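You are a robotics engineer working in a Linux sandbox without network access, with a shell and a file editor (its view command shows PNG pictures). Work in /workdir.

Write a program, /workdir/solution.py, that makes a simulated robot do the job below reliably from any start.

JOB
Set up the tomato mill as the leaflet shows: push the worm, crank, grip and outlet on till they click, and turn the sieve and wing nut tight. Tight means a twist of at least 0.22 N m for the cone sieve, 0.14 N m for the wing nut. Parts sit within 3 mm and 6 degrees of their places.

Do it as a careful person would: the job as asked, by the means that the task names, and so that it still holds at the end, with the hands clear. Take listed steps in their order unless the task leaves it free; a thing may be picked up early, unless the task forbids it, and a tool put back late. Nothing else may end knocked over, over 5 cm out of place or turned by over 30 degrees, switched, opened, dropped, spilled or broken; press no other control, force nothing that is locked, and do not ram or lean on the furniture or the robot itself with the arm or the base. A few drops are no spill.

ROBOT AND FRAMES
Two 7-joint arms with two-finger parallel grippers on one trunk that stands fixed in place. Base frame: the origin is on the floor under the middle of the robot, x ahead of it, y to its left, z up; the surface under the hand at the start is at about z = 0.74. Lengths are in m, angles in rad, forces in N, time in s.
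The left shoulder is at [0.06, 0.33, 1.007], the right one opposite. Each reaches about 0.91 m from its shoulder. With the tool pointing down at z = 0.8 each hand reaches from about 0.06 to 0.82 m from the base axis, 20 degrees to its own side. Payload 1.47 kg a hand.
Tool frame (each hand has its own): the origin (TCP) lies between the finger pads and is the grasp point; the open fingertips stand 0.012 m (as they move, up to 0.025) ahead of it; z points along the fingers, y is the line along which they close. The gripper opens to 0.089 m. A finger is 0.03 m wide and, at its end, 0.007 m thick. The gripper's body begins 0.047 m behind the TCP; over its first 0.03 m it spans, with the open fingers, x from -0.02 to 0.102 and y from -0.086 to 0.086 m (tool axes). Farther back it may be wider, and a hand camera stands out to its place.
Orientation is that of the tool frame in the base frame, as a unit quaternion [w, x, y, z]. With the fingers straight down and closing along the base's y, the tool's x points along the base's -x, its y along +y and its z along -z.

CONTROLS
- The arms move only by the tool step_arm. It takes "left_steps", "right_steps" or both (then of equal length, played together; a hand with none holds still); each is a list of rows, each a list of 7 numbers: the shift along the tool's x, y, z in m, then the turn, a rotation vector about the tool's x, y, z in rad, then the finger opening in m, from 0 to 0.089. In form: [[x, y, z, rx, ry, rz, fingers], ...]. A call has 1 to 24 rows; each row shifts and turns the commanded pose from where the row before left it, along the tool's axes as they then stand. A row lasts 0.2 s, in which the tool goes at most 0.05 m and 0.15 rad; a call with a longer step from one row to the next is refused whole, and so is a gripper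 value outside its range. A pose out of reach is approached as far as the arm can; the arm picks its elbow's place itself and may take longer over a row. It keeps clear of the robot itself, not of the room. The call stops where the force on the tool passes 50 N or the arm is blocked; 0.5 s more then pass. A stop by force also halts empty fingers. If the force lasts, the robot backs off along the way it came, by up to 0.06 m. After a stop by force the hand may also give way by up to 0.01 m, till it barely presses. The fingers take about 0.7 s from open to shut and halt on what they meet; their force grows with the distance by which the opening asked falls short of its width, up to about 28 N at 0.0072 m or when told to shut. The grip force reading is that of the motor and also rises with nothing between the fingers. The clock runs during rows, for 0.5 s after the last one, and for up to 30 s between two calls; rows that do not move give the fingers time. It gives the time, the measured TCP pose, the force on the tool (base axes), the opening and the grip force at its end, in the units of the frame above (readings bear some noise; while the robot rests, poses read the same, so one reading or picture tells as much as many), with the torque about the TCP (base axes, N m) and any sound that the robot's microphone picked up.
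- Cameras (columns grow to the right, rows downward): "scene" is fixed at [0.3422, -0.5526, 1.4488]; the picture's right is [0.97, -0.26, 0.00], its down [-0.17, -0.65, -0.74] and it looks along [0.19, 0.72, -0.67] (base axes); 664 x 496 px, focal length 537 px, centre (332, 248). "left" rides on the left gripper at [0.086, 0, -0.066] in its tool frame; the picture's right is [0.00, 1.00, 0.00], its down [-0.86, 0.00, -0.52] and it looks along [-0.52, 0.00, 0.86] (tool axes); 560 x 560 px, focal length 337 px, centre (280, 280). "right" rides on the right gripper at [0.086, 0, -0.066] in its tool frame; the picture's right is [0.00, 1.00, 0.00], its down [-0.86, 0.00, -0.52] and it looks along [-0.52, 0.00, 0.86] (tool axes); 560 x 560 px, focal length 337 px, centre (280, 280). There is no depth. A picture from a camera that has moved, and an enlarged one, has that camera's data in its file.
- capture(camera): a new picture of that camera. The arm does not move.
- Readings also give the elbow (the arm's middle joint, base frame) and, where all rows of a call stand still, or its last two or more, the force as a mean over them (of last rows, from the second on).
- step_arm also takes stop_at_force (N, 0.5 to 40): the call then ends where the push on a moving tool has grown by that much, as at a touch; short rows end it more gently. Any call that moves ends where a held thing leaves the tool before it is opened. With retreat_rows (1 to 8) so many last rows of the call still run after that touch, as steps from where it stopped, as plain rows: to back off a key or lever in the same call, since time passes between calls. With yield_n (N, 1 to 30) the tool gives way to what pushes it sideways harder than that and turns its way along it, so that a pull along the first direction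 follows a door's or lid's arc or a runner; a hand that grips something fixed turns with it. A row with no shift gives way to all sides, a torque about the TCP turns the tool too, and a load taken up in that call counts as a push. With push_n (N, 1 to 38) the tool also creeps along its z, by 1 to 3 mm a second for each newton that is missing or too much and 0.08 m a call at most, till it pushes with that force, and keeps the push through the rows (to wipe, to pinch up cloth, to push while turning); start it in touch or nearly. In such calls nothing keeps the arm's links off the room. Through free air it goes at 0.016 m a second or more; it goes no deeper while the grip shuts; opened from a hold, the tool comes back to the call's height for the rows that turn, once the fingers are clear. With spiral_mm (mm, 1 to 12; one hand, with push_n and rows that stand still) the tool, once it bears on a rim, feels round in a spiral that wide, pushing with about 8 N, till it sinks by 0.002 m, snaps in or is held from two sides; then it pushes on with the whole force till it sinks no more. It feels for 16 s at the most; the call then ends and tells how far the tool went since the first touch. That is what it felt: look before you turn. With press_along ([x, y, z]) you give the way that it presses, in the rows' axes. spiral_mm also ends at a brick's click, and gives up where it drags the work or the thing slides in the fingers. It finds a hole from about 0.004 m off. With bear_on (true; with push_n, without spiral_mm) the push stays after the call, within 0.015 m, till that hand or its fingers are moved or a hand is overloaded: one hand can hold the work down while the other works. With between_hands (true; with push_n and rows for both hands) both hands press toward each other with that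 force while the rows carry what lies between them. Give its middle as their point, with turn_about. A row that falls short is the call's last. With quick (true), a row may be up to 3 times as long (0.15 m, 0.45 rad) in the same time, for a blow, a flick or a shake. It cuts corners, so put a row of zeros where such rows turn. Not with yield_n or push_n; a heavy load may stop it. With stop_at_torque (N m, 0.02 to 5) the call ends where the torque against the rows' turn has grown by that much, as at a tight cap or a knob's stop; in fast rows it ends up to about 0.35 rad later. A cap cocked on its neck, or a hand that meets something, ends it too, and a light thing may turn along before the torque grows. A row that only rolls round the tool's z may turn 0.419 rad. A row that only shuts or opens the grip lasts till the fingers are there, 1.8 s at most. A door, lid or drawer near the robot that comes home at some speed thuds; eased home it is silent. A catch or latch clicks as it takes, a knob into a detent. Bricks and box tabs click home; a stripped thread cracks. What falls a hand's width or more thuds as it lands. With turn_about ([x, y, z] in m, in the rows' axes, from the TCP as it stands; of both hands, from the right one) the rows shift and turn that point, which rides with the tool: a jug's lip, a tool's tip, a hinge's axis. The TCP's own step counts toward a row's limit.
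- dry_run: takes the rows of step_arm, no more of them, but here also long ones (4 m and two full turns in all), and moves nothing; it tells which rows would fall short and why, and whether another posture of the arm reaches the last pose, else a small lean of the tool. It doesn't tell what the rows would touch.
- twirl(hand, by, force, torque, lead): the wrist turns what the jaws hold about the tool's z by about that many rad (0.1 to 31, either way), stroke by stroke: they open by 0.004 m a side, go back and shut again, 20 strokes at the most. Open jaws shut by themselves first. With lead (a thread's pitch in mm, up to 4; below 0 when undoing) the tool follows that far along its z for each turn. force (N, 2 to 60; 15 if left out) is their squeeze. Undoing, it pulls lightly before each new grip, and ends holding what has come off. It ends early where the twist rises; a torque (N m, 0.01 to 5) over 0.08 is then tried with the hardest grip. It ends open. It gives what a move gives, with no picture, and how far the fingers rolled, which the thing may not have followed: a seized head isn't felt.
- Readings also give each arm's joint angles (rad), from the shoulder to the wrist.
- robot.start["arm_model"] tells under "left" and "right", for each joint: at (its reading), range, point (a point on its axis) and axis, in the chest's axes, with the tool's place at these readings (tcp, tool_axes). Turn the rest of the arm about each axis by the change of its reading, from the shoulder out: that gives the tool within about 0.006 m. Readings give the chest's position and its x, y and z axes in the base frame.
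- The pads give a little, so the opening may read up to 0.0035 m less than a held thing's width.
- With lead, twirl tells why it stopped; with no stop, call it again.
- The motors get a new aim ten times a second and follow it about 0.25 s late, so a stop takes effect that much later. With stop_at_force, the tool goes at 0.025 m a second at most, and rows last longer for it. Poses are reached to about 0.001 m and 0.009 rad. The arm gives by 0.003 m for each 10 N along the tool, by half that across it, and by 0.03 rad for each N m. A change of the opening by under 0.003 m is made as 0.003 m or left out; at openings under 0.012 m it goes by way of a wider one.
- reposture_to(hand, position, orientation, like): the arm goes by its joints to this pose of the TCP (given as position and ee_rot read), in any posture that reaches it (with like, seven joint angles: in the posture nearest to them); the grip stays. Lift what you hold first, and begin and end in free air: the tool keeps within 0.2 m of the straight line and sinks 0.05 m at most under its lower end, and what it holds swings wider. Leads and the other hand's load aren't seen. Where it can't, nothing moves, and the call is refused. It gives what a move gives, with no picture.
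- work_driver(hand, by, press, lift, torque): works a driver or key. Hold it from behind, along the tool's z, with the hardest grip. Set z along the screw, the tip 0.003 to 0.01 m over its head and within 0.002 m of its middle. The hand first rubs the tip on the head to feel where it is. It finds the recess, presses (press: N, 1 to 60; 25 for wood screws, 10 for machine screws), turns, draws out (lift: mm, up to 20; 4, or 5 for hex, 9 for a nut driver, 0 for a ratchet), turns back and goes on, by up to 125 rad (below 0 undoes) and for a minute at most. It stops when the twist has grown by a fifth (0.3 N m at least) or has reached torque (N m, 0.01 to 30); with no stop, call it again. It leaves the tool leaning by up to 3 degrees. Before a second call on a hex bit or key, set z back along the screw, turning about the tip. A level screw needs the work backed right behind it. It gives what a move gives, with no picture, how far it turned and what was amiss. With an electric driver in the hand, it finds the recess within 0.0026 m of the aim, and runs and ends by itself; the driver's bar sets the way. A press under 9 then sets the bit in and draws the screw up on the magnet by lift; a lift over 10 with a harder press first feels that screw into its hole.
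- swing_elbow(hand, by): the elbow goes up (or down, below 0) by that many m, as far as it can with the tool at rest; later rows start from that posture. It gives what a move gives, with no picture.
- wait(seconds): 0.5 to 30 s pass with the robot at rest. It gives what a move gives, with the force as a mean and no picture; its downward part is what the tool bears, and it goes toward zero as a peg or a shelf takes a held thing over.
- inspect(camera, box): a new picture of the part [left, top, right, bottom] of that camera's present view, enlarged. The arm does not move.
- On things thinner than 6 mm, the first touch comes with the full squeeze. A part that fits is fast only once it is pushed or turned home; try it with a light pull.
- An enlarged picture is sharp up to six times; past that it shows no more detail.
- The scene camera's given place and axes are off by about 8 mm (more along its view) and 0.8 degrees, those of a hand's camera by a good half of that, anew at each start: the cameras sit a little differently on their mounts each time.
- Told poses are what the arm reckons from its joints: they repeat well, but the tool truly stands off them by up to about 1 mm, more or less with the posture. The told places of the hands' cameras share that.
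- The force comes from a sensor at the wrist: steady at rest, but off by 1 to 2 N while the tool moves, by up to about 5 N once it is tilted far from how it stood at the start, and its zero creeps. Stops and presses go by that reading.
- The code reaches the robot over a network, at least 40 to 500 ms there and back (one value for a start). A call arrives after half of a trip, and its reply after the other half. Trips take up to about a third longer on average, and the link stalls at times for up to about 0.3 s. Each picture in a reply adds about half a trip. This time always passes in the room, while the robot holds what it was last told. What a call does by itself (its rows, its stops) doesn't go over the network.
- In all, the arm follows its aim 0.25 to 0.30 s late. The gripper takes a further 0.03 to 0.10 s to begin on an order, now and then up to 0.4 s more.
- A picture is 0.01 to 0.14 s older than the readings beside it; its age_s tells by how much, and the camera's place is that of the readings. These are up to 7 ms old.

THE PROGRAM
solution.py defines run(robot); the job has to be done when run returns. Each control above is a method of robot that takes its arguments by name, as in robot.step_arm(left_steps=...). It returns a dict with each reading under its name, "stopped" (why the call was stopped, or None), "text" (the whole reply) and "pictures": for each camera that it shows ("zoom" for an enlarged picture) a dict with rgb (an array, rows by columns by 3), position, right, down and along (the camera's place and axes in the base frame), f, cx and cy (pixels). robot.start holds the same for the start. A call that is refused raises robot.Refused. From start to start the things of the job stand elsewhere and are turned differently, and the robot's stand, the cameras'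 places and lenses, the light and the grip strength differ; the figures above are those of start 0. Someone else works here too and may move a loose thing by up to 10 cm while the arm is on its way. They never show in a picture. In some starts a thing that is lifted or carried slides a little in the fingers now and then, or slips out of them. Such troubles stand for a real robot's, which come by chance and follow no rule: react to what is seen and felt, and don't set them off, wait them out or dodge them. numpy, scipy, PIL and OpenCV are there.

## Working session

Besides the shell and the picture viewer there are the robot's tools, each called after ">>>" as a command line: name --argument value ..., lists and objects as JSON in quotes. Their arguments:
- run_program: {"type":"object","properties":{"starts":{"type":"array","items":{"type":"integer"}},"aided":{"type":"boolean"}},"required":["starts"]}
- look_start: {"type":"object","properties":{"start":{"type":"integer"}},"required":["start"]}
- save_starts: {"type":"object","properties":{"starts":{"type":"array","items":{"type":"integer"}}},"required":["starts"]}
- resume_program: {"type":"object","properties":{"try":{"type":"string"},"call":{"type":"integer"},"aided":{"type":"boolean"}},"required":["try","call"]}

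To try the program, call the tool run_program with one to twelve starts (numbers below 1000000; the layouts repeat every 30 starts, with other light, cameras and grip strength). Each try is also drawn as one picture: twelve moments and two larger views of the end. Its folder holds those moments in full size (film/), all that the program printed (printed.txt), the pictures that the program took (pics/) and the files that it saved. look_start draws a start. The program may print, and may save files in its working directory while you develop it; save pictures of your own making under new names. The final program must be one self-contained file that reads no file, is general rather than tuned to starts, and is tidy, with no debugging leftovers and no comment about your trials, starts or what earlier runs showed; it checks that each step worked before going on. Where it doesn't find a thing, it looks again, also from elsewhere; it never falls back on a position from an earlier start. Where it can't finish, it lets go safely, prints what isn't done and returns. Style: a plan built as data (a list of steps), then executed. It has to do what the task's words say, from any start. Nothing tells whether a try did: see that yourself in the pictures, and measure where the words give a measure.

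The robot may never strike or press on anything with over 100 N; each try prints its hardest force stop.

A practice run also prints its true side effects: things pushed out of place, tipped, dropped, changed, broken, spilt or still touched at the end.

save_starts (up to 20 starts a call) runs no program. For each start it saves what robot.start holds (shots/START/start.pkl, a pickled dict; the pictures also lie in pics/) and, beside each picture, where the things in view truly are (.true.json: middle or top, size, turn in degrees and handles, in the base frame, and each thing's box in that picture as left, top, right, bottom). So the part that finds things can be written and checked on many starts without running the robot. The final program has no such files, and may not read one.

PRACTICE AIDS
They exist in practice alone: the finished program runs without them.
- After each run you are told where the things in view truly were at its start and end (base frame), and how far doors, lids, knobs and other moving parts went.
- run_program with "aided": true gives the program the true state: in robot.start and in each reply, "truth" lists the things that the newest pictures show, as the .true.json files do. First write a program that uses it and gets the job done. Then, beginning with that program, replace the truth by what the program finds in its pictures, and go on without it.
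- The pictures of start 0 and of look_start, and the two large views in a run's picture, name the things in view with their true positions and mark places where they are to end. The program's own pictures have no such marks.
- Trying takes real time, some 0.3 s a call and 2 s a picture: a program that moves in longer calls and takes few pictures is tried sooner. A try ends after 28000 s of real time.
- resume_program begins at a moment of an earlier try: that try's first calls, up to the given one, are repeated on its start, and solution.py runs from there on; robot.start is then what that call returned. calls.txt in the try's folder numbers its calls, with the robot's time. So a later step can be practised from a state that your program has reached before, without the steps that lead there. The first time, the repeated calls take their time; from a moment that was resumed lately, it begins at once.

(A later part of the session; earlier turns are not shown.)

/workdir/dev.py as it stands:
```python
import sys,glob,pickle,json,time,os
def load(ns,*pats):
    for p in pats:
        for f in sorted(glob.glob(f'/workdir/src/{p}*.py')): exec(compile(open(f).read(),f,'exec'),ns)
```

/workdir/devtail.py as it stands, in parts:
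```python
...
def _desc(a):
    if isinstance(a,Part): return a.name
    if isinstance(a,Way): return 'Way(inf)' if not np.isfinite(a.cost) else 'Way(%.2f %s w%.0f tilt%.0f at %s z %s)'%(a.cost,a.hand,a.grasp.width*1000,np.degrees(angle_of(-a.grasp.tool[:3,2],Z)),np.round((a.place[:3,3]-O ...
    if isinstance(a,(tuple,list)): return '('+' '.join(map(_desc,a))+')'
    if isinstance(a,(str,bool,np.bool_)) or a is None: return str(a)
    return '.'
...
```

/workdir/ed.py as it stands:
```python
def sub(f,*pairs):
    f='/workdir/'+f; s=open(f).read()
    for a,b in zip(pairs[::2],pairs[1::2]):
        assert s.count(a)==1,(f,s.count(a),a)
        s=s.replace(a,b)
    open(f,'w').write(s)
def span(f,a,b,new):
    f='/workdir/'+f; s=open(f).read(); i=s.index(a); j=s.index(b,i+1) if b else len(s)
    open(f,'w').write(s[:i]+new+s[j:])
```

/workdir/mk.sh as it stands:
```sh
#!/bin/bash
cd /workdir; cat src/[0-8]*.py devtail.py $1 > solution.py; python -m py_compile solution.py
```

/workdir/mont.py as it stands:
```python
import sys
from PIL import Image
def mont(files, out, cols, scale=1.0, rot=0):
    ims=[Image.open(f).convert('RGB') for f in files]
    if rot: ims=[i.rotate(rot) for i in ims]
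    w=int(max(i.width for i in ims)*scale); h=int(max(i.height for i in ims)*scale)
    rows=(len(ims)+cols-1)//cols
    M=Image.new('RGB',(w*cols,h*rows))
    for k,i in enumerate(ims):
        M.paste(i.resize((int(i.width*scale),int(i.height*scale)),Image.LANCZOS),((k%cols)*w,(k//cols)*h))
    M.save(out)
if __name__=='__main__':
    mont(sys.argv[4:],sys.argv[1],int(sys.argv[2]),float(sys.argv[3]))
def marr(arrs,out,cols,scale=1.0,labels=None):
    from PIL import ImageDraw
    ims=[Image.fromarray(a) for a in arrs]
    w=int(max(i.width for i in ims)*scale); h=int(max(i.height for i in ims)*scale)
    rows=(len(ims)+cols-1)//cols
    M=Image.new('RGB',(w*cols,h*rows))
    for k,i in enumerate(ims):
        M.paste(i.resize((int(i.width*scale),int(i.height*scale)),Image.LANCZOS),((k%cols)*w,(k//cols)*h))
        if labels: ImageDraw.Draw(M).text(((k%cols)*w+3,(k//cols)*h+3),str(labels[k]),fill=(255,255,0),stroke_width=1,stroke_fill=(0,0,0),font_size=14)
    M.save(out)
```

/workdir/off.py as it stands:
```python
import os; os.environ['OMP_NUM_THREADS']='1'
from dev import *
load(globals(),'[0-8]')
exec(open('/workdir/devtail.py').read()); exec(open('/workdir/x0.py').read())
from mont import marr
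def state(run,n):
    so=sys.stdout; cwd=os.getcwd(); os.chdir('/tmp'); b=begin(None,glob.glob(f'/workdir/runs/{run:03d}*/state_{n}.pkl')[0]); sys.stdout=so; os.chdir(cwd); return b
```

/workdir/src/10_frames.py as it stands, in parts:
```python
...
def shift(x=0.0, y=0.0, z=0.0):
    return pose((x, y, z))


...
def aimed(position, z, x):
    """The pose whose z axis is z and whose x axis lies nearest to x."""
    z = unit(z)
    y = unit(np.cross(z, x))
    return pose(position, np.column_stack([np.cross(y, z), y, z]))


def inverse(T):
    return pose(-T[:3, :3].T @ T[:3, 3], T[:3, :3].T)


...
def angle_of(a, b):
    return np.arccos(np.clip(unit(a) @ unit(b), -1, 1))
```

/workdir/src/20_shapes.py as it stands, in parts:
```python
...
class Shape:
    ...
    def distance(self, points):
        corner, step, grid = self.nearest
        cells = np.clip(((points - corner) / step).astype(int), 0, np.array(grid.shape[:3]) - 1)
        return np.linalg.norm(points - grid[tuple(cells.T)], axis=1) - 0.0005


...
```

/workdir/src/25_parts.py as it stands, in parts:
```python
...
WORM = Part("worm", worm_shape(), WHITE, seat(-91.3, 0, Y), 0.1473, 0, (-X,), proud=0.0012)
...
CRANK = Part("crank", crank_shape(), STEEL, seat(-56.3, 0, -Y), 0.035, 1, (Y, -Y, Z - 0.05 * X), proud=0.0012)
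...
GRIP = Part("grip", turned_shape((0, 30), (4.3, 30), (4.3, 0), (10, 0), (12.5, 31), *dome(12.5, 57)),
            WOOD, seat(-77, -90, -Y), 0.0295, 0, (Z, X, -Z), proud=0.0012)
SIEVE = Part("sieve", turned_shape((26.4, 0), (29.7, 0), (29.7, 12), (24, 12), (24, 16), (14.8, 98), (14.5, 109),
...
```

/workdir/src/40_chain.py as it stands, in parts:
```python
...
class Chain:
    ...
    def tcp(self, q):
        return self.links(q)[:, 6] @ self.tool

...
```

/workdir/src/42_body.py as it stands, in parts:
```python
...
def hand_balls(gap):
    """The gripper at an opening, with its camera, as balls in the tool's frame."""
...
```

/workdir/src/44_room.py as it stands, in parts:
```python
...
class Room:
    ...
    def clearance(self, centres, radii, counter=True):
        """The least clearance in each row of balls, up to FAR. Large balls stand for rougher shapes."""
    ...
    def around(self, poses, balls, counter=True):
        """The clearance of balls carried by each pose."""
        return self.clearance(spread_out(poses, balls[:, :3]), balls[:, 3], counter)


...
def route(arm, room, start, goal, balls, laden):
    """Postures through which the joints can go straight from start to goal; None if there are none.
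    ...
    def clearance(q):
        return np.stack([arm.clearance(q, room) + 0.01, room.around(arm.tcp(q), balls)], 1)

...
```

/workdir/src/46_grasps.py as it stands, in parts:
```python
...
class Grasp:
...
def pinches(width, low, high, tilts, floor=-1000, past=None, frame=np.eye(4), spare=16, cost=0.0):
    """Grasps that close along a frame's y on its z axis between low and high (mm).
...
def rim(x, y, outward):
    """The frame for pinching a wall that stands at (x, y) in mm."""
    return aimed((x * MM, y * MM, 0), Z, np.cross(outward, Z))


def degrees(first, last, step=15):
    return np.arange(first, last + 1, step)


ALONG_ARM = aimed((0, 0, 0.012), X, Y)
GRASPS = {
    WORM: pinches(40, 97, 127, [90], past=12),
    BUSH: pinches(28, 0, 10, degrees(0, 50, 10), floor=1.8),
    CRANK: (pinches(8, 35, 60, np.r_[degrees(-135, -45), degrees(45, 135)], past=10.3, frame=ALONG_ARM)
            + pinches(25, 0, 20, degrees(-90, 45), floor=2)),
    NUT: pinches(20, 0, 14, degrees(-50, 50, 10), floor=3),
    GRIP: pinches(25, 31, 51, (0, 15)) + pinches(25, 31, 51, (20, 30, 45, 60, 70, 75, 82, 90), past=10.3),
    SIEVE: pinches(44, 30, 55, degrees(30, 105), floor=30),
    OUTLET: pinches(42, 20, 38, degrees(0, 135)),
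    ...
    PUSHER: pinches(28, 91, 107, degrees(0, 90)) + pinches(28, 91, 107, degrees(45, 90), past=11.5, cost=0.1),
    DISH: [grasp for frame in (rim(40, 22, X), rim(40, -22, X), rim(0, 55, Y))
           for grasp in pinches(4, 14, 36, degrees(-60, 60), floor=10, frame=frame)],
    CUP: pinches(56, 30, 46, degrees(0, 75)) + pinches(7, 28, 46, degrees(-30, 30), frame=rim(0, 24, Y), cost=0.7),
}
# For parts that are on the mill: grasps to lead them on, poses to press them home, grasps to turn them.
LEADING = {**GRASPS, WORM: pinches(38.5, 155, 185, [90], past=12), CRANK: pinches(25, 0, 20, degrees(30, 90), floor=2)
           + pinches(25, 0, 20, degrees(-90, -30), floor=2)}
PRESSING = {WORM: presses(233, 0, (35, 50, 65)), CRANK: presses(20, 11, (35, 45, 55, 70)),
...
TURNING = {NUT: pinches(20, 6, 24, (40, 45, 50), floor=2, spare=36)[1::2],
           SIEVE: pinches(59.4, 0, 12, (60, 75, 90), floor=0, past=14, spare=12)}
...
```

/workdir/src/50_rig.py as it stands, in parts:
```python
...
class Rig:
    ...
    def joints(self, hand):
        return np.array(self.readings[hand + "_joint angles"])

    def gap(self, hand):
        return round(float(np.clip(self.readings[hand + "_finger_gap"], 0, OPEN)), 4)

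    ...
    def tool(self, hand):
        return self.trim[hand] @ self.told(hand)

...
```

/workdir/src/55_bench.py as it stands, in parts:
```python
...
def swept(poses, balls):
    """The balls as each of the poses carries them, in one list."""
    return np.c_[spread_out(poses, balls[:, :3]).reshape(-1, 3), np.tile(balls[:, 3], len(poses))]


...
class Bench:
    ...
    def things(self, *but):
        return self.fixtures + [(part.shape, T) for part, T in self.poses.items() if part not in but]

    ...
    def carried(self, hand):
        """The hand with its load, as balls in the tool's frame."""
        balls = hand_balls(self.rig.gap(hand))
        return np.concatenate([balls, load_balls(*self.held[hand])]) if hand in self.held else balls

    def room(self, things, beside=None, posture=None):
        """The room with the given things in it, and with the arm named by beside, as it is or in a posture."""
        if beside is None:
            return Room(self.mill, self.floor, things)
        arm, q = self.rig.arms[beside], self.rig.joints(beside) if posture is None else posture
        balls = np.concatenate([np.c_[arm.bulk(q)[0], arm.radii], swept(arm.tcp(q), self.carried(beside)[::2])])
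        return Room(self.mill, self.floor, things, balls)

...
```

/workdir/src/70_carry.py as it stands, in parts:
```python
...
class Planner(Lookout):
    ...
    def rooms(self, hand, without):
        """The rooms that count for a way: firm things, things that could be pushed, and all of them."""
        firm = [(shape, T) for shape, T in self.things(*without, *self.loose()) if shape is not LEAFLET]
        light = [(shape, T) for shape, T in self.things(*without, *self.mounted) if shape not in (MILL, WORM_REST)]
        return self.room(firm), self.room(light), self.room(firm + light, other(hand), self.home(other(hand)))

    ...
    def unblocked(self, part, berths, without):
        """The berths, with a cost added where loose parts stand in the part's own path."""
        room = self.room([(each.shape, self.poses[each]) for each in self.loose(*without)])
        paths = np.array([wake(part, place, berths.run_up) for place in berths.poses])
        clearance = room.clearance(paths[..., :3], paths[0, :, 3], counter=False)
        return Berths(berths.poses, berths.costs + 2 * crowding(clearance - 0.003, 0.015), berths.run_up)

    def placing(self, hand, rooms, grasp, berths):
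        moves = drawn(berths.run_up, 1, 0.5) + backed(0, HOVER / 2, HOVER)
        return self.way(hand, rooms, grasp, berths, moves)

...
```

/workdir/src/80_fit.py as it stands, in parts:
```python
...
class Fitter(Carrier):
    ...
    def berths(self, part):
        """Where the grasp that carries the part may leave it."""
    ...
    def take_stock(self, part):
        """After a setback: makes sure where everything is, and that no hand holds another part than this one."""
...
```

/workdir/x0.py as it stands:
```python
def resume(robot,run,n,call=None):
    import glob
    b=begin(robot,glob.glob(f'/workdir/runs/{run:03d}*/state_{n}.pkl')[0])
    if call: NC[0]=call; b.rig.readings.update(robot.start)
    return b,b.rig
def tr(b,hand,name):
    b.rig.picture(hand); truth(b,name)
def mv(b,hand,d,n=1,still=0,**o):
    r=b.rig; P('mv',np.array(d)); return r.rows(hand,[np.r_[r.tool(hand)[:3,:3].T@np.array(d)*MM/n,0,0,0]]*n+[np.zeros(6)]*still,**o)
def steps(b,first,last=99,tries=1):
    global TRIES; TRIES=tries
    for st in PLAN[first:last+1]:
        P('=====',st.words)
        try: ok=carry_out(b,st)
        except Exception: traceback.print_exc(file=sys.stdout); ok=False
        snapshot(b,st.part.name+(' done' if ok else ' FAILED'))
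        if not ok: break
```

```bash
cd /workdir && ./sh 230 4 0.6 | grep -v "Way(inf) Way(inf)"
```

```text
/workdir/runs/035_start0
[395] ===== push the grip on till it clicks
[395] > put_on (grip)
[395] > set_aside (grip . .)
[395] < handling (grip . . ()) (Way(0.92 right w25 tilt75 at [-185. -34. -118.] z [ 0.22 -0.13 -0.97]) Way(0.85 right w25 tilt75 at [ -0. -78. -90.] z [ 0.48 0.26 -0.84])) cpu 0.9
[395] < handling (grip . .) (Way(0.87 right w25 tilt20 at [ 56. -149. -130.] z [ 0.3 0.17 -0.94]) Way(2.85 right w25 tilt20 at [-185. -34. -118.] z [ 0.81 -0.47 -0.34])) cpu 5.0
[395] > pick (grip Way(0.87 right w25 tilt20 at [ 56. -149. -130.] z [ 0.3 0.17 -0.94]))
 396 t=706.1 reposture_to l p=[-272.09 300.35 285.3 ] F=[ 0.2 -0.6 0.4] M=[ 0.1 0.04 -0.01] g=49.9/0.0 dq 0.01 
 397 t=707.3 wait l p=[-272.09 300.25 285.6 ] F=[-0.1 -0.8 0.7] M=[ 0.12 0. -0.01] g=49.9/0.1 
 398 t=708.3 r p=[ -7.26 -149.33 48.46] F=[ 0. -0.7 0.1] M=[0.08 0.06 0.04] g=41.6/0.0 
 399 t=710.9 reposture_to r p=[180.1 -67.69 193.87] F=[ 0.5 -1. -0.5] M=[0.09 0.02 0.2 ] g=41.6/0.0 dq 0.03 
 400 t=713.3 reposture_to r p=[ 27. -165.79 -21.07] F=[ 0.2 -0.3 0.3] M=[0.02 0.06 0.04] g=41.6/0.1 dq 0.01 
 401 t=714.5 wait r p=[ 26.9 -165.69 -21.47] F=[0. 0.1 0.1] M=[-0.02 0.03 0.03] g=41.6/0.1 
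[402] close_look right grip 0.89 [ 705.38 -130.38 768.56] moved [0.75 0. ]
[403] < glance (right) False cpu 0.1
[404] < glance (left) False cpu 0.3
 405 t=716.7 r p=[ 30.82 -163.01 -31.21] F=[0.1 0. 0.3] M=[-0.01 0.05 0.03] g=41.6/0.0 
 406 t=719.3 r {stop_at_force: 5} p=[ 44.08 -154.64 -77.91] F=[0.2 0. 0.4] M=[-0.01 0.06 0.03] g=41.6/0.0 
 407 t=720.2 r p=[ 44.98 -155.14 -76.71] F=[ 0. -0.2 0.4] M=[0.01 0.05 0.04] g=41.6/0.0 
 408 t=721.5 r p=[ 44.99 -155.04 -76.81] F=[ 0. -0.4 0.3] M=[0.05 0.04 0.05] g=24.4/28.4 
 409 t=723.4 r p=[ 44.72 -155.01 -36.11] F=[ 0.2 0.1 -0.2] M=[-0.01 0.04 0.02] g=24.4/28.1 
[410] load grip 0.8691785181450639 change in tool [-0.98 -0.39 -0.26 -0.69 1.86 0.57] middle [ 55.65 -149.34 -60.43]
[410] TRUTH crank grip [ 55.69 -148.35 -61.02] yaw -19.0 tilt 0 {}
[410] > put_down (right .)
[410] > line_up (right .)
 411 t=726.7 reposture_to r p=[ -10.5 -131.06 118.72] F=[ 0.3 -0.1 -0.3] M=[0.02 0.07 0.02] g=24.4/28.1 dq 0.02 
 412 t=728.8 reposture_to r p=[-221.26 0.3 -81.9 ] F=[0.2 0.6 0.3] M=[ 0.07 0.05 -0.03] g=24.4/27.9 dq 0.01 
 413 t=730.0 wait r p=[-221.36 0.3 -82. ] F=[0.3 0.6 0.4] M=[ 0.08 0.05 -0.05] g=24.4/27.7 
[414] load grip 0.8766652786617939 change in tool [-0.64 0.06 0.3 0.16 0.63 -0.08] middle [-209.56 -21.52 -94.82]
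[414] TRUTH crank grip [-210.31 -20.35 -95.02] yaw 32.0 tilt 88 {}
 415 t=731.3 r p=[-222.68 1.26 -85.79] F=[ 0.4 0.9 -0.1] M=[ 0.02 0.06 -0.07] g=24.4/27.9 
[415] < line_up (right .) . cpu 1.6
[415] > slide (right . . .)
 416 t=734.5 r {stop_at_force: 4} p=[-222.91 0.99 -104.09] F=[0.3 0.6 1.2] M=[ 0.06 0.05 -0.04] g=24.4/27.9 STOP | stopped in row 11 (right hand): dF
[416] < slide (right . . .) True cpu 0.0
 417 t=735.5 r p=[-222.91 0.99 -104.09] F=[0.3 0.7 0.5] M=[ 0.05 0.05 -0.05] g=36.1/0.0 
 418 t=737.4 r p=[-251.62 48.43 -81.97] F=[0.5 0.7 0.6] M=[ 0.07 0.06 -0.06] g=36.1/0.1 
[419] close_look right grip 0.91 [438.98 -2.14 752.54] moved [2.43 4.43]
[419] < set_aside (grip . .) True cpu 10.0
[419] < handling (grip . . ()) (Way(0.32 right w25 tilt75 at [-197. -45. -120.] z [ 0.11 -0.15 -0.98]) Way(0.88 right w25 tilt75 at [ -0. -78. -90.] z [ 0.48 0.26 -0.84])) cpu 0.6
[419] > pick (grip Way(0.32 right w25 tilt75 at [-197. -45. -120.] z [ 0.11 -0.15 -0.98]))
 420 t=744.7 reposture_to r p=[-54.1 -84.59 152.81] F=[0.3 0.8 0.7] M=[ 0.01 0.07 -0.05] g=36.1/0.0 dq 0.01 
 421 t=747.0 reposture_to r p=[-224.82 -0.49 -40.26] F=[0. 0.4 0.2] M=[-0.06 0.01 0.02] g=36.1/0.0 dq 0.02 
 422 t=748.2 wait r p=[-224.92 -0.39 -40.36] F=[0. 0.3 0.2] M=[-0.05 0.01 0.02] g=36.1/0.1 
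 423 t=749.3 r p=[-224.92 -0.39 -40.36] F=[0. 0.3 0.2] M=[-0.04 0.02 0.01] g=41.1/0.1 
[424] close_look right grip 0.89 [439.18 -2.28 752.54] moved [0.61 1.16]
[425] < glance (right) False cpu 0.1
[426] < glance (left) False cpu 0.3
 427 t=751.6 r p=[-224.01 -2.01 -52.29] F=[-0.1 0.4 0.4] M=[-0.05 0. 0.01] g=41.1/0.2 
 428 t=754.2 r {stop_at_force: 5} p=[-217.23 -8.46 -99.6 ] F=[-0.2 0.3 0.4] M=[-0.04 -0.02 0.02] g=41.1/0.1 
 429 t=755.1 r p=[-219.13 -9.36 -98.1 ] F=[-0.4 0.2 0.2] M=[-0.04 -0.03 0.03] g=41.1/0.1 
 430 t=756.0 r p=[-218.93 -7.86 -99.5 ] F=[-0.1 0.3 0.3] M=[-0.03 0. 0.02] g=41.1/0.0 
 431 t=757.2 r p=[-218.93 -7.86 -99.6 ] F=[-0.2 0.3 0.5] M=[-0.03 -0.01 0.02] g=24.9/27.4 
 432 t=759.1 r p=[-218.92 -8.61 -58.6 ] F=[-0.1 0.2 0.2] M=[-0.02 0. 0.01] g=24.9/27.9 
[433] load grip 0.832066078691131 change in tool [ 0.87 -0.04 -1.97 -0.12 -1.22 -0.04] middle [-211.08 -20.57 -75.27]
[433] TRUTH crank grip [-211.31 -19.35 -76.02] yaw 36.0 tilt 83 {}
[433] > line_up (right .)
 434 t=764.5 reposture_to r p=[-169.6 -31.91 4.05] F=[ 0.5 -0.2 0.8] M=[0.01 0.06 0.01] g=0.0/16.1 dq 0.32 STOP stopped (right hand): the held thing left the tool; the commanded pose is now the measured one
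push the grip on till it clicks: the right arm stopped on its way: stopped (right hand): the held thing left the tool; the commanded pose is now the measured one
[434] SNAPSHOT grip FAILED real 62s cpu 20s
```

View /workdir/v/m1.png

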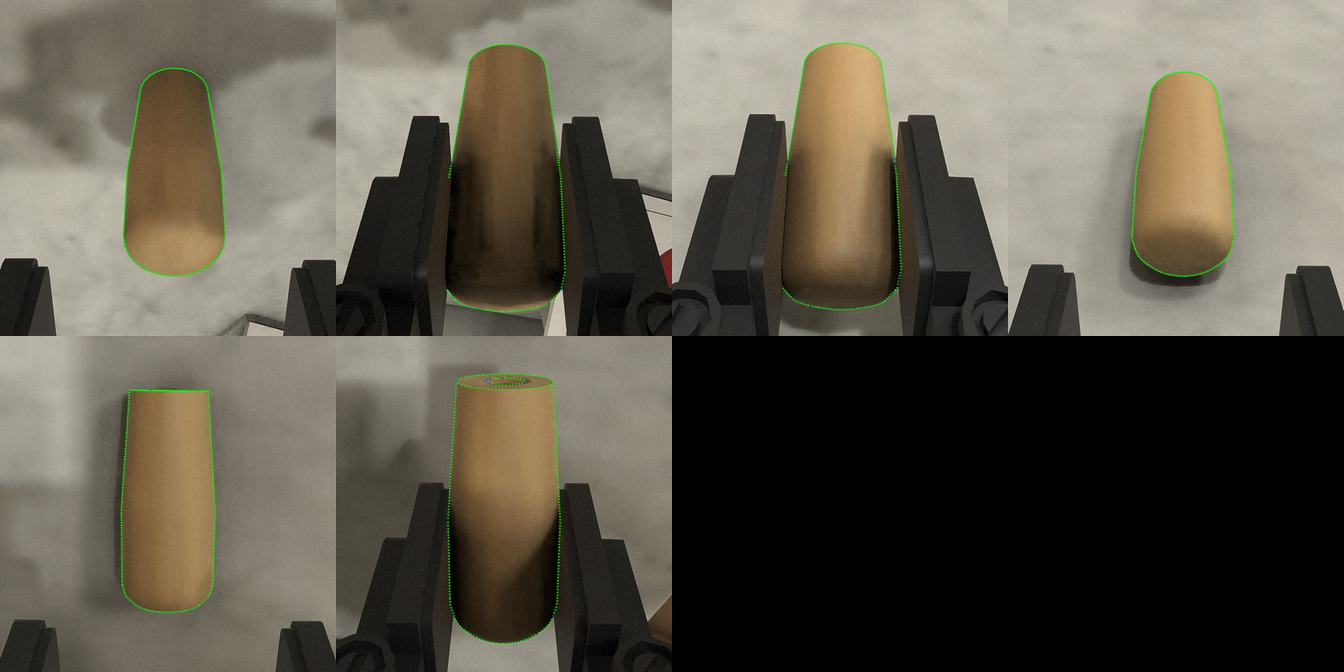

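```bash
cd /workdir && python - <<'E'
from ed import *
sub('src/25_parts.py',"0.0295, 0, (Z, X, -Z)","0.0295, 0, (Z, X + 0.08 * Z, -Z)")
E
cat > e3.py <<'E'
def run(robot):
    b,r=resume(robot,35,434)
    b.take_stock(GRIP)
    steps(b,4,4,2)
E
./mk.sh "x0.py e3.py"; sed -i 's/| cut -c1/| grep -v "Way(inf) Way(inf)" | cut -c1/' lg
```

```text
(no output)
```

>>> resume_program --try "035_start0" --call 434 --aided true

```text
start 0: the program ran to its end; ended at 898 s after 106 calls; force stops 0; side effects: tm grip is still touched; picture: runs/036_start0/film.png
truly, at the start (base frame, m): brass bush middle [0.642, -0.152, 0.745], turned -152.0 degrees; red hopper middle [0.436, 0.39, 0.778], turned 28.0 degrees; beech pusher middle [0.498, -0.118, 0.796], turned 177.0 degrees; sauce dish middle [0.657, 0.298, 0.758], turned 63.0 degrees; skin cup middle [0.721, 0.121, 0.763], turned 150.0 degrees; white worm middle [0.431, 0.171, 0.766], turned 88.0 degrees; cone sieve middle [0.515, 0.238, 0.794], turned 110.0 degrees; skin outlet middle [0.631, 0.141, 0.759], turned -26.0 degrees; mill crank middle [0.501, -0.019, 0.752], turned -9.0 degrees; wing nut middle [0.377, -0.178, 0.753], turned 72.0 degrees; crank grip middle [0.706, -0.129, 0.768], turned -20.0 degrees; oak stave middle [0.545, -0.249, 0.801], turned -180.0 degrees; worm rest middle [0.43, 0.16, 0.751], turned -92.0 degrees
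truly, at the end (base frame, m): brass bush middle [0.65, -0.032, 0.87], turned -180.0 degrees; red hopper middle [0.436, 0.39, 0.778], turned 28.0 degrees; beech pusher middle [0.441, -0.02, 0.796], turned 177.0 degrees; sauce dish middle [0.657, 0.298, 0.758], turned 63.0 degrees; skin cup middle [0.721, 0.121, 0.763], turned 150.0 degrees; white worm middle [0.65, 0.044, 0.87], turned -180.0 degrees; cone sieve middle [0.4, -0.162, 0.794], turned -71.0 degrees; skin outlet middle [0.631, 0.141, 0.759], turned -26.0 degrees; mill crank middle [0.65, -0.062, 0.825], turned 180.0 degrees; wing nut middle [0.65, -0.07, 0.87], turned -180.0 degrees; crank grip middle [0.526, 0.152, 0.792], turned 110.0 degrees; worm rest middle [0.43, 0.16, 0.751], turned -92.0 degrees; tomato mill leaflet middle [0.889, 0.179, 0.873], turned -88.0 degrees; oak spacer middle [0.425, -0.37, 0.755], turned 90.0 degrees; oak stave middle [0.545, -0.301, 0.801], turned -180.0 degrees; oak stave middle [0.545, -0.249, 0.801], turned -180.0 degrees
```

```bash
cd /workdir && ./sh 260 4 0.6
```

```text
/workdir/runs/036_start0
 435 t=767.0 r p=[-156.61 -37.33 28.56] F=[0. 0.4 0.1] M=[-0.06 0.03 0.01] g=24.9/28.0 
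 436 t=768.6 r p=[-173.86 -35. 85.65] F=[ 0.1 0. -0.3] M=[-0.01 0.03 0.01] g=24.9/27.8 
[436] > search (grip .)
 437 t=770.7 reposture_to r p=[-169.63 -24.21 187.36] F=[ 0.3 -0.3 0. ] M=[0.02 0.09 0.05] g=24.9/27.7 dq 0.01 
 438 t=771.8 wait r p=[-169.23 -23.81 187.26] F=[ 0.2 -0.3 -0.2] M=[0.03 0.06 0.05] g=24.9/28.3 
[440] close_look right grip 0.27 [529.38 48.82 768.48] moved [0.32 0. ]
[441] close_look right grip 0.28 [552.53 8.24 768.51] moved [0.36 0. ]
[442] close_look right grip 0.17 [443.51 -48.19 768.54] moved [0.54 0. ]
[443] close_look right grip 0.22 [543.17 28.61 768.49] moved [0.61 0. ]
[444] close_look right grip 0.41 [506.91 42.31 752.14] moved [2.04 4.64]
[445] close_look right grip 0.39 [543.78 -2.65 752.13] moved [2.03 3.31]
[446] close_look right grip 0.41 [551.78 22.54 752.18] moved [4.42 8.64]
[447] close_look right grip 0.27 [419.6 -32.62 752.47] moved [ 7.31 13.04]
 448 t=779.5 reposture_to r p=[-185.26 -81.34 187.14] F=[0.2 0.2 0. ] M=[-0.02 0.07 0.02] g=24.9/28.2 dq 0.01 
 449 t=780.6 wait r p=[-185.36 -81.14 187.04] F=[0.2 0.2 0. ] M=[-0.03 0.07 0.01] g=24.9/28.3 
[451] close_look right grip 0.25 [373.91 -85.73 768.56] moved [1.82 0. ]
[452] close_look right grip 0.28 [532.94 -41.65 768.49] moved [0.31 0. ]
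[453] close_look right grip 0.2 [366.4 -57.39 768.52] moved [1.85 0. ]
[454] close_look right grip 0.25 [532.58 -88.49 768.51] moved [0.57 0. ]
[455] close_look right grip 0.41 [539.1 -55.25 752.41] moved [ 5.6 11.31]
[456] close_look right grip 0.34 [539.02 -75.38 752.25] moved [3.05 6.09]
[457] close_look right grip 0.38 [517.99 -36.75 752.25] moved [2.26 4.05]
[458] close_look right grip 0.28 [400.26 -54.98 752.33] moved [5.06 7.58]
 459 t=788.0 reposture_to r p=[-235.24 79.72 186.98] F=[0. 0.1 0. ] M=[-0.01 0.05 0.02] g=24.9/27.7 dq 0.18 
 460 t=789.2 wait r p=[-235.14 79.52 187.98] F=[ 0. 0.2 -0.1] M=[-0.03 0.03 0.01] g=24.9/28.4 
[462] close_look right grip 0.17 [353.9 98.86 768.5 ] moved [1.61 0. ]
[463] close_look right grip 0.28 [482.78 119.82 768.5 ] moved [0.19 0. ]
[464] close_look right grip 0.26 [482.47 72.9 768.5 ] moved [0.36 0. ]
[465] close_look right grip 0.23 [394.64 121.29 768.5 ] moved [3.9 0. ]
[466] close_look right grip 0.4 [489.02 106.15 752.4 ] moved [1.79 3.36]
[467] close_look right grip 0.38 [488.85 86.18 752.35] moved [3.52 7.13]
[468] close_look right grip 0.22 [343.94 83.8 752.27] moved [2.59 1.65]
[469] close_look right grip 0.43 [468.43 124.69 752.33] moved [3.67 8.96]
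[469] ===== push the grip on till it clicks
[469] > put_on (grip)
[469] < handling (grip . . ()) (Way(0.26 right w25 tilt75 at [-155. 107. -126.] z [-0.05 -0.03 -1. ]) Way(0.75 right w25 tilt75 at [ -0. -78. -90.] z [ 0.48 0.26 -0.84])) cpu 0.3
[469] > pick (grip Way(0.26 right w25 tilt75 at [-155. 107. -126.] z [-0.05 -0.03 -1. ]))
 470 t=797.1 reposture_to r p=[-188.17 107.81 -37.1 ] F=[-0.1 -0.1 -0.2] M=[-0.01 0. 0.01] g=24.9/28.0 dq 0.01 
 471 t=798.3 wait r p=[-188.37 107.41 -37. ] F=[0. 0.3 0.1] M=[-0.04 0.01 0.02] g=24.9/28.1 
 472 t=799.4 r p=[-188.27 107.51 -37. ] F=[0.1 0.3 0.2] M=[-0.04 0.02 0.02] g=40.5/0.1 
[473] close_look right grip 0.15 [469.98 123.75 752.44] moved [2.99 4.92]
[473] > search (grip .)
 474 t=801.8 reposture_to r p=[ 24.11 -88.89 283.55] F=[0.6 0.3 0.2] M=[-0.01 0.1 -0.02] g=40.5/0.1 dq 0.01 
 475 t=804.3 reposture_to r p=[ -44.72 -291.03 365.74] F=[ 0.4 -0.4 -0.1] M=[0.04 0.06 0.12] g=40.5/0.0 dq 0.05 
 476 t=806.9 reposture_to r p=[-326.67 -327.38 247.9 ] F=[ 0.4 -1. -0.3] M=[0.1 0.08 0.18] g=40.5/0.1 dq 0.05 
 477 t=808.1 wait r p=[-326.67 -327.38 247.9 ] F=[ 0.5 -1.1 -0.3] M=[0.11 0.08 0.19] g=40.5/0.0 
 478 t=809.7 reposture_to l p=[-174.84 72.02 199.58] F=[ 0.3 -0.9 0.1] M=[0.1 0.05 0.05] g=49.9/0.3 dq 0.03 
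 479 t=810.9 wait l p=[-174.94 72.32 199.88] F=[-0.1 -0.7 0.3] M=[0.07 0. 0.01] g=49.9/0.1 
[481] close_look left grip 0.38 [537.73 153.94 768.47] moved [1.62 0. ]
[482] close_look left grip 0.24 [510.1 146.68 768.51] moved [0.57 0. ]
[483] close_look left grip 0.9 [526.09 151.53 752.1 ] moved [1.63 4.02]
push the grip on till it clicks: a part has been moved
[483] > put_on (grip)
[483] < handling (grip . . (hopper outlet cup pusher sieve dish)) (Way(0.54 left w25 tilt82 at [-151. 123. -118.] z [-0.11 -0.04 -0.99]) Way(0.48 left w25 tilt82 at [ -0. -78. -90.] z [ 0.7 0.14 -0.7 ])) cpu 0.4
[483] > set_aside (pusher (.))
[483] < handling (pusher . .) (Way(0.05 left w28 tilt15 at [-153. -138. -130.] z [-0. -0.26 -0.97]) Way(0.13 left w28 tilt15 at [-210. -40. -130.] z [-0.22 -0.13 -0.97])) cpu 9.3
[483] > pick (pusher Way(0.05 left w28 tilt15 at [-153. -138. -130.] z [-0. -0.26 -0.97]))
 484 t=824.6 l p=[-174.58 73.11 200.18] F=[ 0. -0.7 0.4] M=[0.06 0.02 0.02] g=44.0/0.0 
 485 t=826.3 reposture_to l p=[-153.22 -118.33 38.84] F=[-0.1 -1.2 1.1] M=[ 0.21 -0.01 -0.01] g=44.0/0.1 dq 0.01 
 486 t=827.4 wait l p=[-153.32 -118.53 39.24] F=[ 0.1 -1. 0.8] M=[0.18 0.01 0. ] g=44.0/0.0 
[487] close_look left pusher 0.72 [ 498. -119.28 795.56] moved [0.61 0. ]
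[488] < glance (left) False cpu 0.1
[490] close_look right pusher 0.64 [ 497.59 -120.88 795.86] moved [1.45 0. ]
[490] < glance (right) False cpu 0.4
 491 t=829.9 l p=[-151.78 -121.99 27.17] F=[ 0.2 -0.5 1.3] M=[ 0.12 0.02 -0.02] g=44.0/0.0 
 492 t=832.5 l {stop_at_force: 5} p=[-152.63 -133.96 -19.73] F=[ 0.1 -1. 0.6] M=[ 0.17 0.03 -0.02] g=44.0/0.2 
 493 t=833.6 l p=[-152.53 -133.76 -19.83] F=[-0.4 -0.9 1.1] M=[ 0.18 -0.01 0. ] g=27.5/27.5 
 494 t=835.3 l p=[-152.19 -133.79 20.37] F=[ 0.3 -0.9 0.4] M=[ 0.18 0.04 -0.01] g=27.5/28.2 
[495] load pusher 0.7234504106898371 change in tool [-0.19 -0.16 1.05 -0.36 -0.92 0.01] middle [-152.07 -137.97 -35.29]
[495] TRUTH beech pusher [-152.31 -136.35 -34.02] yaw 177.0 tilt 0 {}
[495] > put_down (left .)
[495] > line_up (left .)
 496 t=837.9 reposture_to l p=[-209.68 -35.83 6.37] F=[ 0.1 -1. 0.6] M=[ 0.18 0.01 -0.01] g=27.5/27.9 dq 0.01 
 497 t=839.1 wait l p=[-209.58 -35.93 6.17] F=[ 0. -1. 0.4] M=[ 0.18 0.01 -0.01] g=27.5/28.3 
[498] load pusher 0.7495898616325608 change in tool [ 0.02 -0.01 0.01 0.01 0. -0.02] middle [-210.12 -39.85 -49.38]
[498] TRUTH beech pusher [-210.31 -38.35 -48.02] yaw 177.0 tilt 1 {}
 499 t=840.4 l p=[-209.98 -36.04 0.71] F=[-0.1 -0.9 0.5] M=[ 0.17 -0.01 -0.01] g=27.5/28.3 
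[499] < line_up (left .) . cpu 0.9
[499] > slide (left . . .)
 500 t=843.3 l {stop_at_force: 4} p=[-209.59 -36.42 -19.19] F=[-0.8 -0.4 4.1] M=[ 0.21 0.09 -0.02] g=27.5/28.3 
[500] < slide (left . . .) True cpu 0.0
 501 t=844.3 l p=[-209.89 -36.21 -21.19] F=[ 0.1 -0.8 0.9] M=[ 0.15 0.02 -0.01] g=39.2/0.0 
 502 t=846.2 l p=[-210.27 -21.78 37.52] F=[-0.1 -0.6 0.6] M=[0.11 0. 0. ] g=39.2/0.0 
[503] close_look left pusher 0.73 [440.53 -20.59 795.91] moved [1.23 0. ]
[503] < set_aside (pusher (.)) True cpu 11.3
[503] < handling (grip . . (hopper outlet cup sieve dish pusher)) (Way(0.52 left w25 tilt82 at [-151. 123. -118.] z [-0.11 -0.04 -0.99]) Way(0.46 left w25 tilt82 at [ -0. -78. -90.] z [ 0.7 0.14 -0.7 ])) cpu 0.4
[503] > set_aside (sieve (.))
[503] < handling (sieve . .) (Way(0.05 left w44 tilt30 at [-136. 219. -130.] z [ 0. 0.5 -0.87]) Way(1.07 left w44 tilt30 at [-250. -180. -130.] z [-0. -0.5 -0.87])) cpu 1.6
[503] > pick (sieve Way(0.05 left w44 tilt30 at [-136. 219. -130.] z [ 0. 0.5 -0.87]))
 504 t=850.8 reposture_to l p=[-135.19 184.47 -20.67] F=[ 0.6 -0.7 0.5] M=[0.06 0.07 0.03] g=39.2/0.0 dq 0.00 
 505 t=852.0 wait l p=[-135.6 184.17 -20.87] F=[ 0.4 -0.9 0.4] M=[0.08 0.06 0.02] g=39.2/0.0 
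 506 t=853.0 l p=[-135.6 184.17 -20.87] F=[ 0.5 -0.8 0.3] M=[0.09 0.07 0.03] g=60.1/0.0 
[507] close_look left sieve 0.78 [514.93 237.83 794.69] moved [0.42 0. ]
[508] < glance (left) False cpu 0.1
[510] close_look right grip 0.74 [527.01 148.87 751.97] moved [3.36 2.54]
[510] < glance (right) False cpu 0.5
 511 t=855.7 l p=[-135.55 190.02 -31.64] F=[ 0.8 -1. 0.6] M=[0.08 0.1 0.05] g=60.1/0.1 
 512 t=858.6 l {stop_at_force: 5} p=[-135.43 213.94 -70.33] F=[ 0.1 -1.4 1.1] M=[0.1 0.04 0.01] g=60.1/0.1 STOP | stopped in row 3 (left hand): dF
 513 t=859.5 l p=[-134.73 213.24 -70.43] F=[-1.2 -0.7 6.6] M=[ 0.01 -0.05 0.03] g=60.1/0.0 
 514 t=860.4 l p=[-134.43 213.14 -70.43] F=[-2.6 -1. 11.7] M=[ 0. -0.1 0.01] g=60.1/0.0 
 515 t=861.2 l p=[-134.93 213.34 -70.63] F=[-4. -1.7 16. ] M=[ 0.01 -0.12 -0.02] g=60.1/0.1 
 516 t=862.8 l p=[-134.53 213.34 -70.63] F=[-3.2 -1.5 16. ] M=[ 0.06 -0.2 0.01] g=42.5/27.8 
 517 t=864.7 l p=[-136.54 216.22 -37.93] F=[ 0.2 -0.9 -0.5] M=[0.09 0.02 0. ] g=42.5/27.4 
[518] load sieve 0.6468026757613723 change in tool [-0.07 -0.2 2.2 0.6 0.18 0.38] middle [-136.81 222.26 -42.55]
[518] TRUTH cone sieve [-137.31 222.65 -43.02] yaw 109.0 tilt 1 {}
[518] > put_down (left .)
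[518] > line_up (left .)
 519 t=869.6 reposture_to l p=[-145.34 -40.38 145.02] F=[ 0. -0.6 -0.1] M=[0.11 0.03 0.02] g=42.5/28.1 dq 0.01 
 520 t=872.0 reposture_to l p=[-250.91 -173.99 -47.56] F=[ 0.1 -0.9 0.3] M=[ 0.21 0.01 -0.01] g=42.5/27.2 dq 0.01 
 521 t=873.2 wait l p=[-250.61 -173.69 -47.46] F=[ 0. -0.9 0.2] M=[ 0.22 0. -0.01] g=42.5/27.6 
[522] load sieve 0.7754523310541354 change in tool [-0.07 0.16 -0.06 -0.1 -0.29 -0.11] middle [-249.75 -180.35 -50.85]
[522] TRUTH cone sieve [-250.31 -180.35 -52.02] yaw -71.0 tilt 0 {}
 523 t=874.7 l p=[-250.26 -173.16 -53.88] F=[ 0. -0.8 0.1] M=[ 0.19 0.01 -0.01] g=42.5/27.6 
[523] < line_up (left .) . cpu 1.9
[523] > slide (left . . .)
 524 t=877.8 l {stop_at_force: 4} p=[-249.96 -174.42 -70.38] F=[ 0. -0.9 0.8] M=[0.16 0. 0. ] g=42.5/27.8 STOP | stopped in row 11 (left hand): dF
[524] < slide (left . . .) True cpu 0.0
 525 t=878.9 l p=[-249.96 -174.42 -70.38] F=[ 0. -0.7 0.9] M=[ 0.17 0. -0.01] g=54.3/0.2 
 526 t=880.8 l p=[-250.04 -143.63 -18.82] F=[ 0.3 -1.1 1.2] M=[ 0.24 0.04 -0.04] g=54.3/0.0 
[527] close_look left sieve 0.63 [ 400.18 -162.19 794.58] moved [0.56 0. ]
[527] < set_aside (sieve (.)) True cpu 5.0
[527] < handling (grip . . ()) (Way(0.39 left w25 tilt82 at [-151. 123. -118.] z [-0.11 -0.04 -0.99]) Way(0.55 left w25 tilt82 at [ -0. -78. -90.] z [ 0.7 0.14 -0.7 ])) cpu 0.4
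[527] > pick (grip Way(0.39 left w25 tilt82 at [-151. 123. -118.] z [-0.11 -0.04 -0.99]))
 528 t=882.7 l p=[-249.95 -143.8 -18.67] F=[ 0. -1.1 1.1] M=[ 0.23 0.01 -0.01] g=40.5/0.1 
 529 t=885.3 reposture_to l p=[-108.62 -58.75 163.01] F=[-0.2 -1.1 1. ] M=[ 0.21 -0.01 0.03] g=40.5/0.1 dq 0.02 
 530 t=888.4 reposture_to l p=[-103.19 139.79 -41.05] F=[ 0.3 -1.1 0.9] M=[ 0.18 0.04 -0.02] g=40.5/0.1 dq 0.04 
 531 t=889.5 wait l p=[-103.39 139.8 -41.25] F=[ 0.3 -1.1 0.9] M=[ 0.17 0.04 -0.02] g=40.5/0.1 
[532] close_look left grip 0.88 [526.66 151.19 752.34] moved [0.95 2.26]
[533] < glance (left) False cpu 0.1
[535] close_look right grip 0.79 [526.87 148.77 752.03] moved [3.41 2.64]
[535] < glance (right) False cpu 0.5
 536 t=892.4 l p=[-105.06 142.06 -53.98] F=[ 0.4 -1.3 0.9] M=[ 0.2 0.05 -0.03] g=40.5/0.2 
 537 t=895.0 l {stop_at_force: 5} p=[-110.73 138.27 -101.48] F=[ 0.1 -1. 1.1] M=[ 0.17 0. -0.03] g=40.5/0.1 
 538 t=896.1 l p=[-110.83 138.27 -101.48] F=[ 0.2 -0.7 1.1] M=[ 0.13 0.01 -0.03] g=24.4/27.5 
 539 t=898.0 l p=[-110.68 138.29 -61.78] F=[ 0.2 -0.9 0.4] M=[ 0.15 0.02 -0.04] g=24.4/28.1 
[540] load grip 0.8295657573001174 change in tool [-0.27 -0.11 -0.27 0.09 -0.14 0.16] middle [-123.44 132.7 -77.35]
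[540] TRUTH crank grip [-124.31 133.65 -78.02] yaw 110.0 tilt 90 {}
[540] > line_up (left .)
push the grip on till it clicks: the left arm finds no free way
[540] SNAPSHOT grip FAILED real 197s cpu 60s
```

```bash
cd /workdir && cat > t12.py <<'E'
from off import *
np.set_printoptions(precision=2,suppress=True,linewidth=200)
for name,D in (('G',GRASPS),('L',{k:LEADING[k] for k in (WORM,CRANK)}),('T',TURNING)):
 for p,gs in D.items():
  out=[]
  for g in gs:
    B=hand_balls(g.opening); B2=hand_balls(g.width); B2=B2[B2[:,3]>0.008]
    B=np.concatenate([swept(np.array([g.tool@shift(z=-d) for d in (0,.01,.02,.04)]),B),swept(g.tool[None],B2)])
    out.append('%.0f:%.0f'%(np.degrees(angle_of(-g.tool[:3,2],Z)),(p.shape.distance(B[:,:3])-B[:,3]).min()*1000))
  print(name,p.name,*out)
b=state(36,540); r=b.rig; hand='left'
part,T=b.held[hand]; grasp=Grasp(inverse(T),r.gap(hand),r.gap(hand)+.012)
way=b.placing(hand,b.rooms(hand,()),grasp,b.unblocked(part,b.berths(part),())); print(_desc(way),way.posture,r.joints(hand))
arm=r.arms[hand]; room=b.room(b.things(),'right'); q=np.linspace(r.joints(hand),way.posture,15)
print(arm.clearance(q,room)*1000,room.around(arm.tcp(q),b.carried(hand))*1000)
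E
python t12.py; python mont.py v/m1.png 4 0.5 runs/036*/{444,446,455,469,473,481,483,518}*.jpg
```

```text
G worm 90:7 90:7
G bush 0:7 0:7 10:7 10:7 20:7 20:7 30:7 30:7 40:7 40:7 50:7 50:7
G crank 90:-4 90:-4 90:2 90:2 90:4 90:4 90:6 90:6 90:3 90:3 90:1 90:1 90:-3 90:-3 90:7 90:7 90:7 90:7 90:7 90:7 90:7 90:7 90:7 90:7 90:7 90:7 90:7 90:7 90:7 90:7 75:7 75:7 60:7 60:7 45:7 45:7 30:7 30:7 15:7 15:7 0:7 0:7 15:7 15:7 30:7 30:7 45:2 45:3
G wing nut 50:7 50:7 40:7 40:7 30:7 30:7 20:7 20:7 10:7 10:7 0:7 0:7 10:7 10:7 20:7 20:7 30:7 30:7 40:7 40:7 50:7 50:7
G grip 0:7 0:7 15:7 15:7 20:7 20:7 30:7 30:7 45:7 45:7 60:7 60:7 70:7 70:7 75:7 75:7 82:7 82:7 90:7 90:7
G sieve 30:3 30:3 45:8 45:8 60:7 60:7 75:7 75:7 90:7 90:7 105:8 105:8
G outlet 0:8 0:8 15:8 15:8 30:8 30:8 45:7 45:7 60:7 60:7 75:8 75:8 90:8 90:8 105:8 105:8 120:7 120:7 135:7 135:7
G hopper 30:7 30:7 15:7 15:7 0:7 0:7 15:6 15:6 30:7 30:7
G pusher 0:7 0:7 15:7 15:7 30:7 30:7 45:7 45:7 60:7 60:7 75:7 75:7 90:7 90:7 45:7 45:7 60:7 60:7 75:7 75:7 90:7 90:7
G dish 60:-6 60:-6 45:1 45:1 30:5 30:5 15:5 15:5 0:6 0:6 15:6 15:6 30:5 30:5 45:5 45:5 60:2 60:2 60:2 60:2 45:5 45:5 30:5 30:5 15:5 15:5 0:7 0:7 15:5 15:5 30:6 30:6 45:2 45:2 60:-6 60:-6 60:-4 60:-4 45:5 45:5 30:5 30:5 15:6 15:6 0:7 0:7 15:5 15:5 30:5 30:5 45:5 45:5 60:-4 60:-4
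G cup 0:7 0:7 15:7 15:7 30:7 30:7 45:7 45:7 60:7 60:7 75:7 75:7 30:-0 30:-0 15:3 15:3 0:4 0:4 15:3 15:3 30:-1 30:-1
L worm 90:7 90:7
L crank 30:7 30:7 45:2 45:3 60:-2 60:-2 75:-16 75:-16 90:-22 90:-22 90:7 90:7 75:7 75:7 60:7 60:7 45:7 45:7 30:7 30:7
T wing nut 40:17 45:17 50:17
T sieve 60:5 60:5 75:5 75:5 90:5 90:5Traceback (most recent call last):
  File "/workdir/t12.py", line 13, in <module>
    way=b.placing(hand,b.rooms(hand,()),grasp,b.unblocked(part,b.berths(part),())); print(_desc(way),way.posture,r.joints(hand))
                                                                                          ^^^^^
NameError: name '_desc' is not defined
```

View /workdir/v/m1.png

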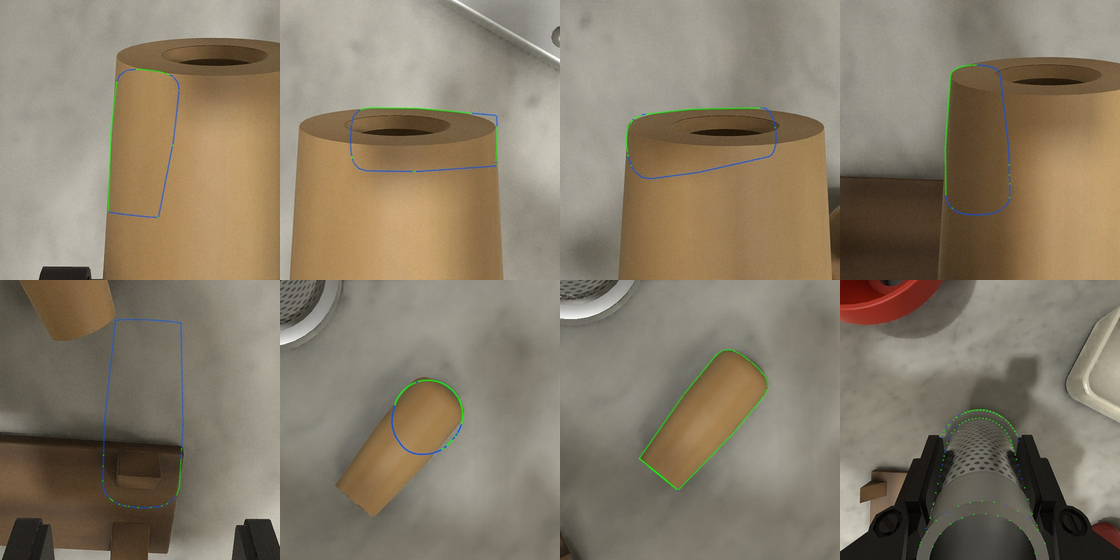

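```bash
cd /workdir && python - <<'E'
from ed import *
sub('src/46_grasps.py','''ALONG_ARM = aimed((0, 0, 0.012), X, Y)
''','',
'''    CRANK: (pinches(8, 35, 60, np.r_[degrees(-135, -45), degrees(45, 135)], past=10.3, frame=ALONG_ARM)
            + pinches(25, 0, 20, degrees(-90, 45), floor=2)),
''','''    CRANK: (pinches(8, 35, 60, degrees(45, 135), past=10.3, frame=aimed(0.012 * Z, X, Y))
            + pinches(8, 35, 60, degrees(45, 135), past=10.3, frame=aimed(0.012 * Z, X, -Y))
            + pinches(25, 0, 20, degrees(-90, 30), floor=2)),
''',
"pinches(44, 30, 55, degrees(30, 105), floor=30)","pinches(43, 30, 55, (50, 60, 75, 90, 105), floor=30)",
"rim(40, 22, X), rim(40, -22, X)","rim(40, 19, X), rim(40, -19, X)",
"degrees(-60, 60), floor=10","degrees(-45, 45), floor=10",
"pinches(7, 28, 46, degrees(-30, 30), frame","pinches(7, 28, 46, (-20, 0, 20), frame",
'''CRANK: pinches(25, 0, 20, degrees(30, 90), floor=2)
           + pinches(25, 0, 20, degrees(-90, -30), floor=2)}''','''
           CRANK: pinches(25, 0, 20, (*degrees(-90, -30), 30), floor=2)}''')
E
sed -i 's/print(_desc(way),/print(way.cost,/' t12.py; python t12.py | tail -7;
```

```text
G cup 0:7 0:7 15:7 15:7 30:7 30:7 45:7 45:7 60:7 60:7 75:7 75:7 20:2 20:2 0:4 0:4 20:2 20:2
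L worm 90:7 90:7
L crank 90:7 90:7 75:7 75:7 60:7 60:7 45:7 45:7 30:7 30:7 30:7 30:7
T wing nut 40:17 45:17 50:17
T sieve 60:5 60:5 75:5 75:5 90:5 90:5
0.7444277 [-1.65 -1.4   2.01  1.29  0.6   0.57  2.38] [ 0.34  0.41 -0.03  1.98  0.17  0.85 -2.6 ]
[35.   35.   35.   35.   35.   35.   35.   35.   35.   35.   35.   35.   25.63 35.   33.52] [38.59 32.73 40.   40.   40.   40.   40.   40.   40.   40.   40.   40.   40.   40.   10.04]
```

```bash
cd /workdir && cat > t12.py <<'E'
from off import *
np.set_printoptions(precision=2,suppress=True,linewidth=200)
b=state(36,540); r=b.rig; hand='left'
part,T=b.held[hand]; grasp=Grasp(inverse(T),r.gap(hand),r.gap(hand)+.012)
way=b.placing(hand,b.rooms(hand,()),grasp,b.unblocked(part,b.berths(part),())); print(way.cost,way.posture,r.joints(hand))
arm=r.arms[hand]; room=b.room(b.things(),'right'); q=np.linspace(r.joints(hand),way.posture,120)
print(arm.clearance(q,room)*1000,room.around(arm.tcp(q),b.carried(hand))*1000)
print(arm.low,arm.high)
t=time.time(); print(route(arm,room,r.joints(hand),way.posture,b.carried(hand),True),time.time()-t)
E
python t12.py
```

```text
0.7444277 [-1.65 -1.4   2.01  1.29  0.6   0.57  2.38] [ 0.34  0.41 -0.03  1.98  0.17  0.85 -2.6 ]
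[35.   35.   35.   35.   35.   35.   35.   35.   35.   35.   35.   35.   35.   35.   35.   35.   35.   35.   35.   35.   35.   35.   35.   35.   35.   35.   35.   35.   35.   35.   35.   35.   35.   35.   35.   35.
 35.   35.   35.   35.   35.   35.   35.   35.   35.   35.   35.   35.   35.   35.   35.   35.   35.   35.   35.   35.   35.   35.   35.   35.   35.   35.   35.   35.   35.   35.   35.   35.   35.   35.   35.   35.
 35.   35.   35.   35.   35.   35.   35.   35.   35.   35.   35.   35.   35.   35.   35.   35.   35.   35.   35.   35.   35.   35.   35.   35.   35.   35.   35.   35.   35.   31.94 25.63 20.96 18.21 17.59 19.19 22.92
 28.6  35.   35.   35.   35.   35.   35.   35.   35.   35.   35.   33.52] [38.59 39.49 40.   40.   40.   40.   40.   38.45 34.   32.73 33.49 37.68 40.   40.   40.   40.   40.   40.   40.   40.   40.   40.   40.   40.   40.   40.   40.   40.   40.   40.   40.   40.   40.   40.   40.   40.
 40.   40.   40.   40.   40.   40.   40.   40.   40.   40.   40.   40.   40.   40.   40.   40.   40.   40.   40.   40.   40.   40.   40.   40.   40.   40.   40.   40.   40.   40.   40.   40.   40.   40.   40.   40.
 40.   40.   40.   40.   40.   40.   40.   40.   40.   40.   40.   40.   40.   40.   40.   40.   40.   40.   40.   40.   40.   40.   40.   40.   40.   40.   40.   40.   40.   40.   40.   40.   40.   40.   40.   40.
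 40.   40.   40.   40.   40.   40.   40.   32.36 24.71 21.8  18.16 10.04]
[-3.05 -2.02 -3.05 -0.05 -3.05 -1.66 -3.05] [3.05 2.06 3.05 3.16 3.05 3.11 3.05]
None 22.80893898010254
```

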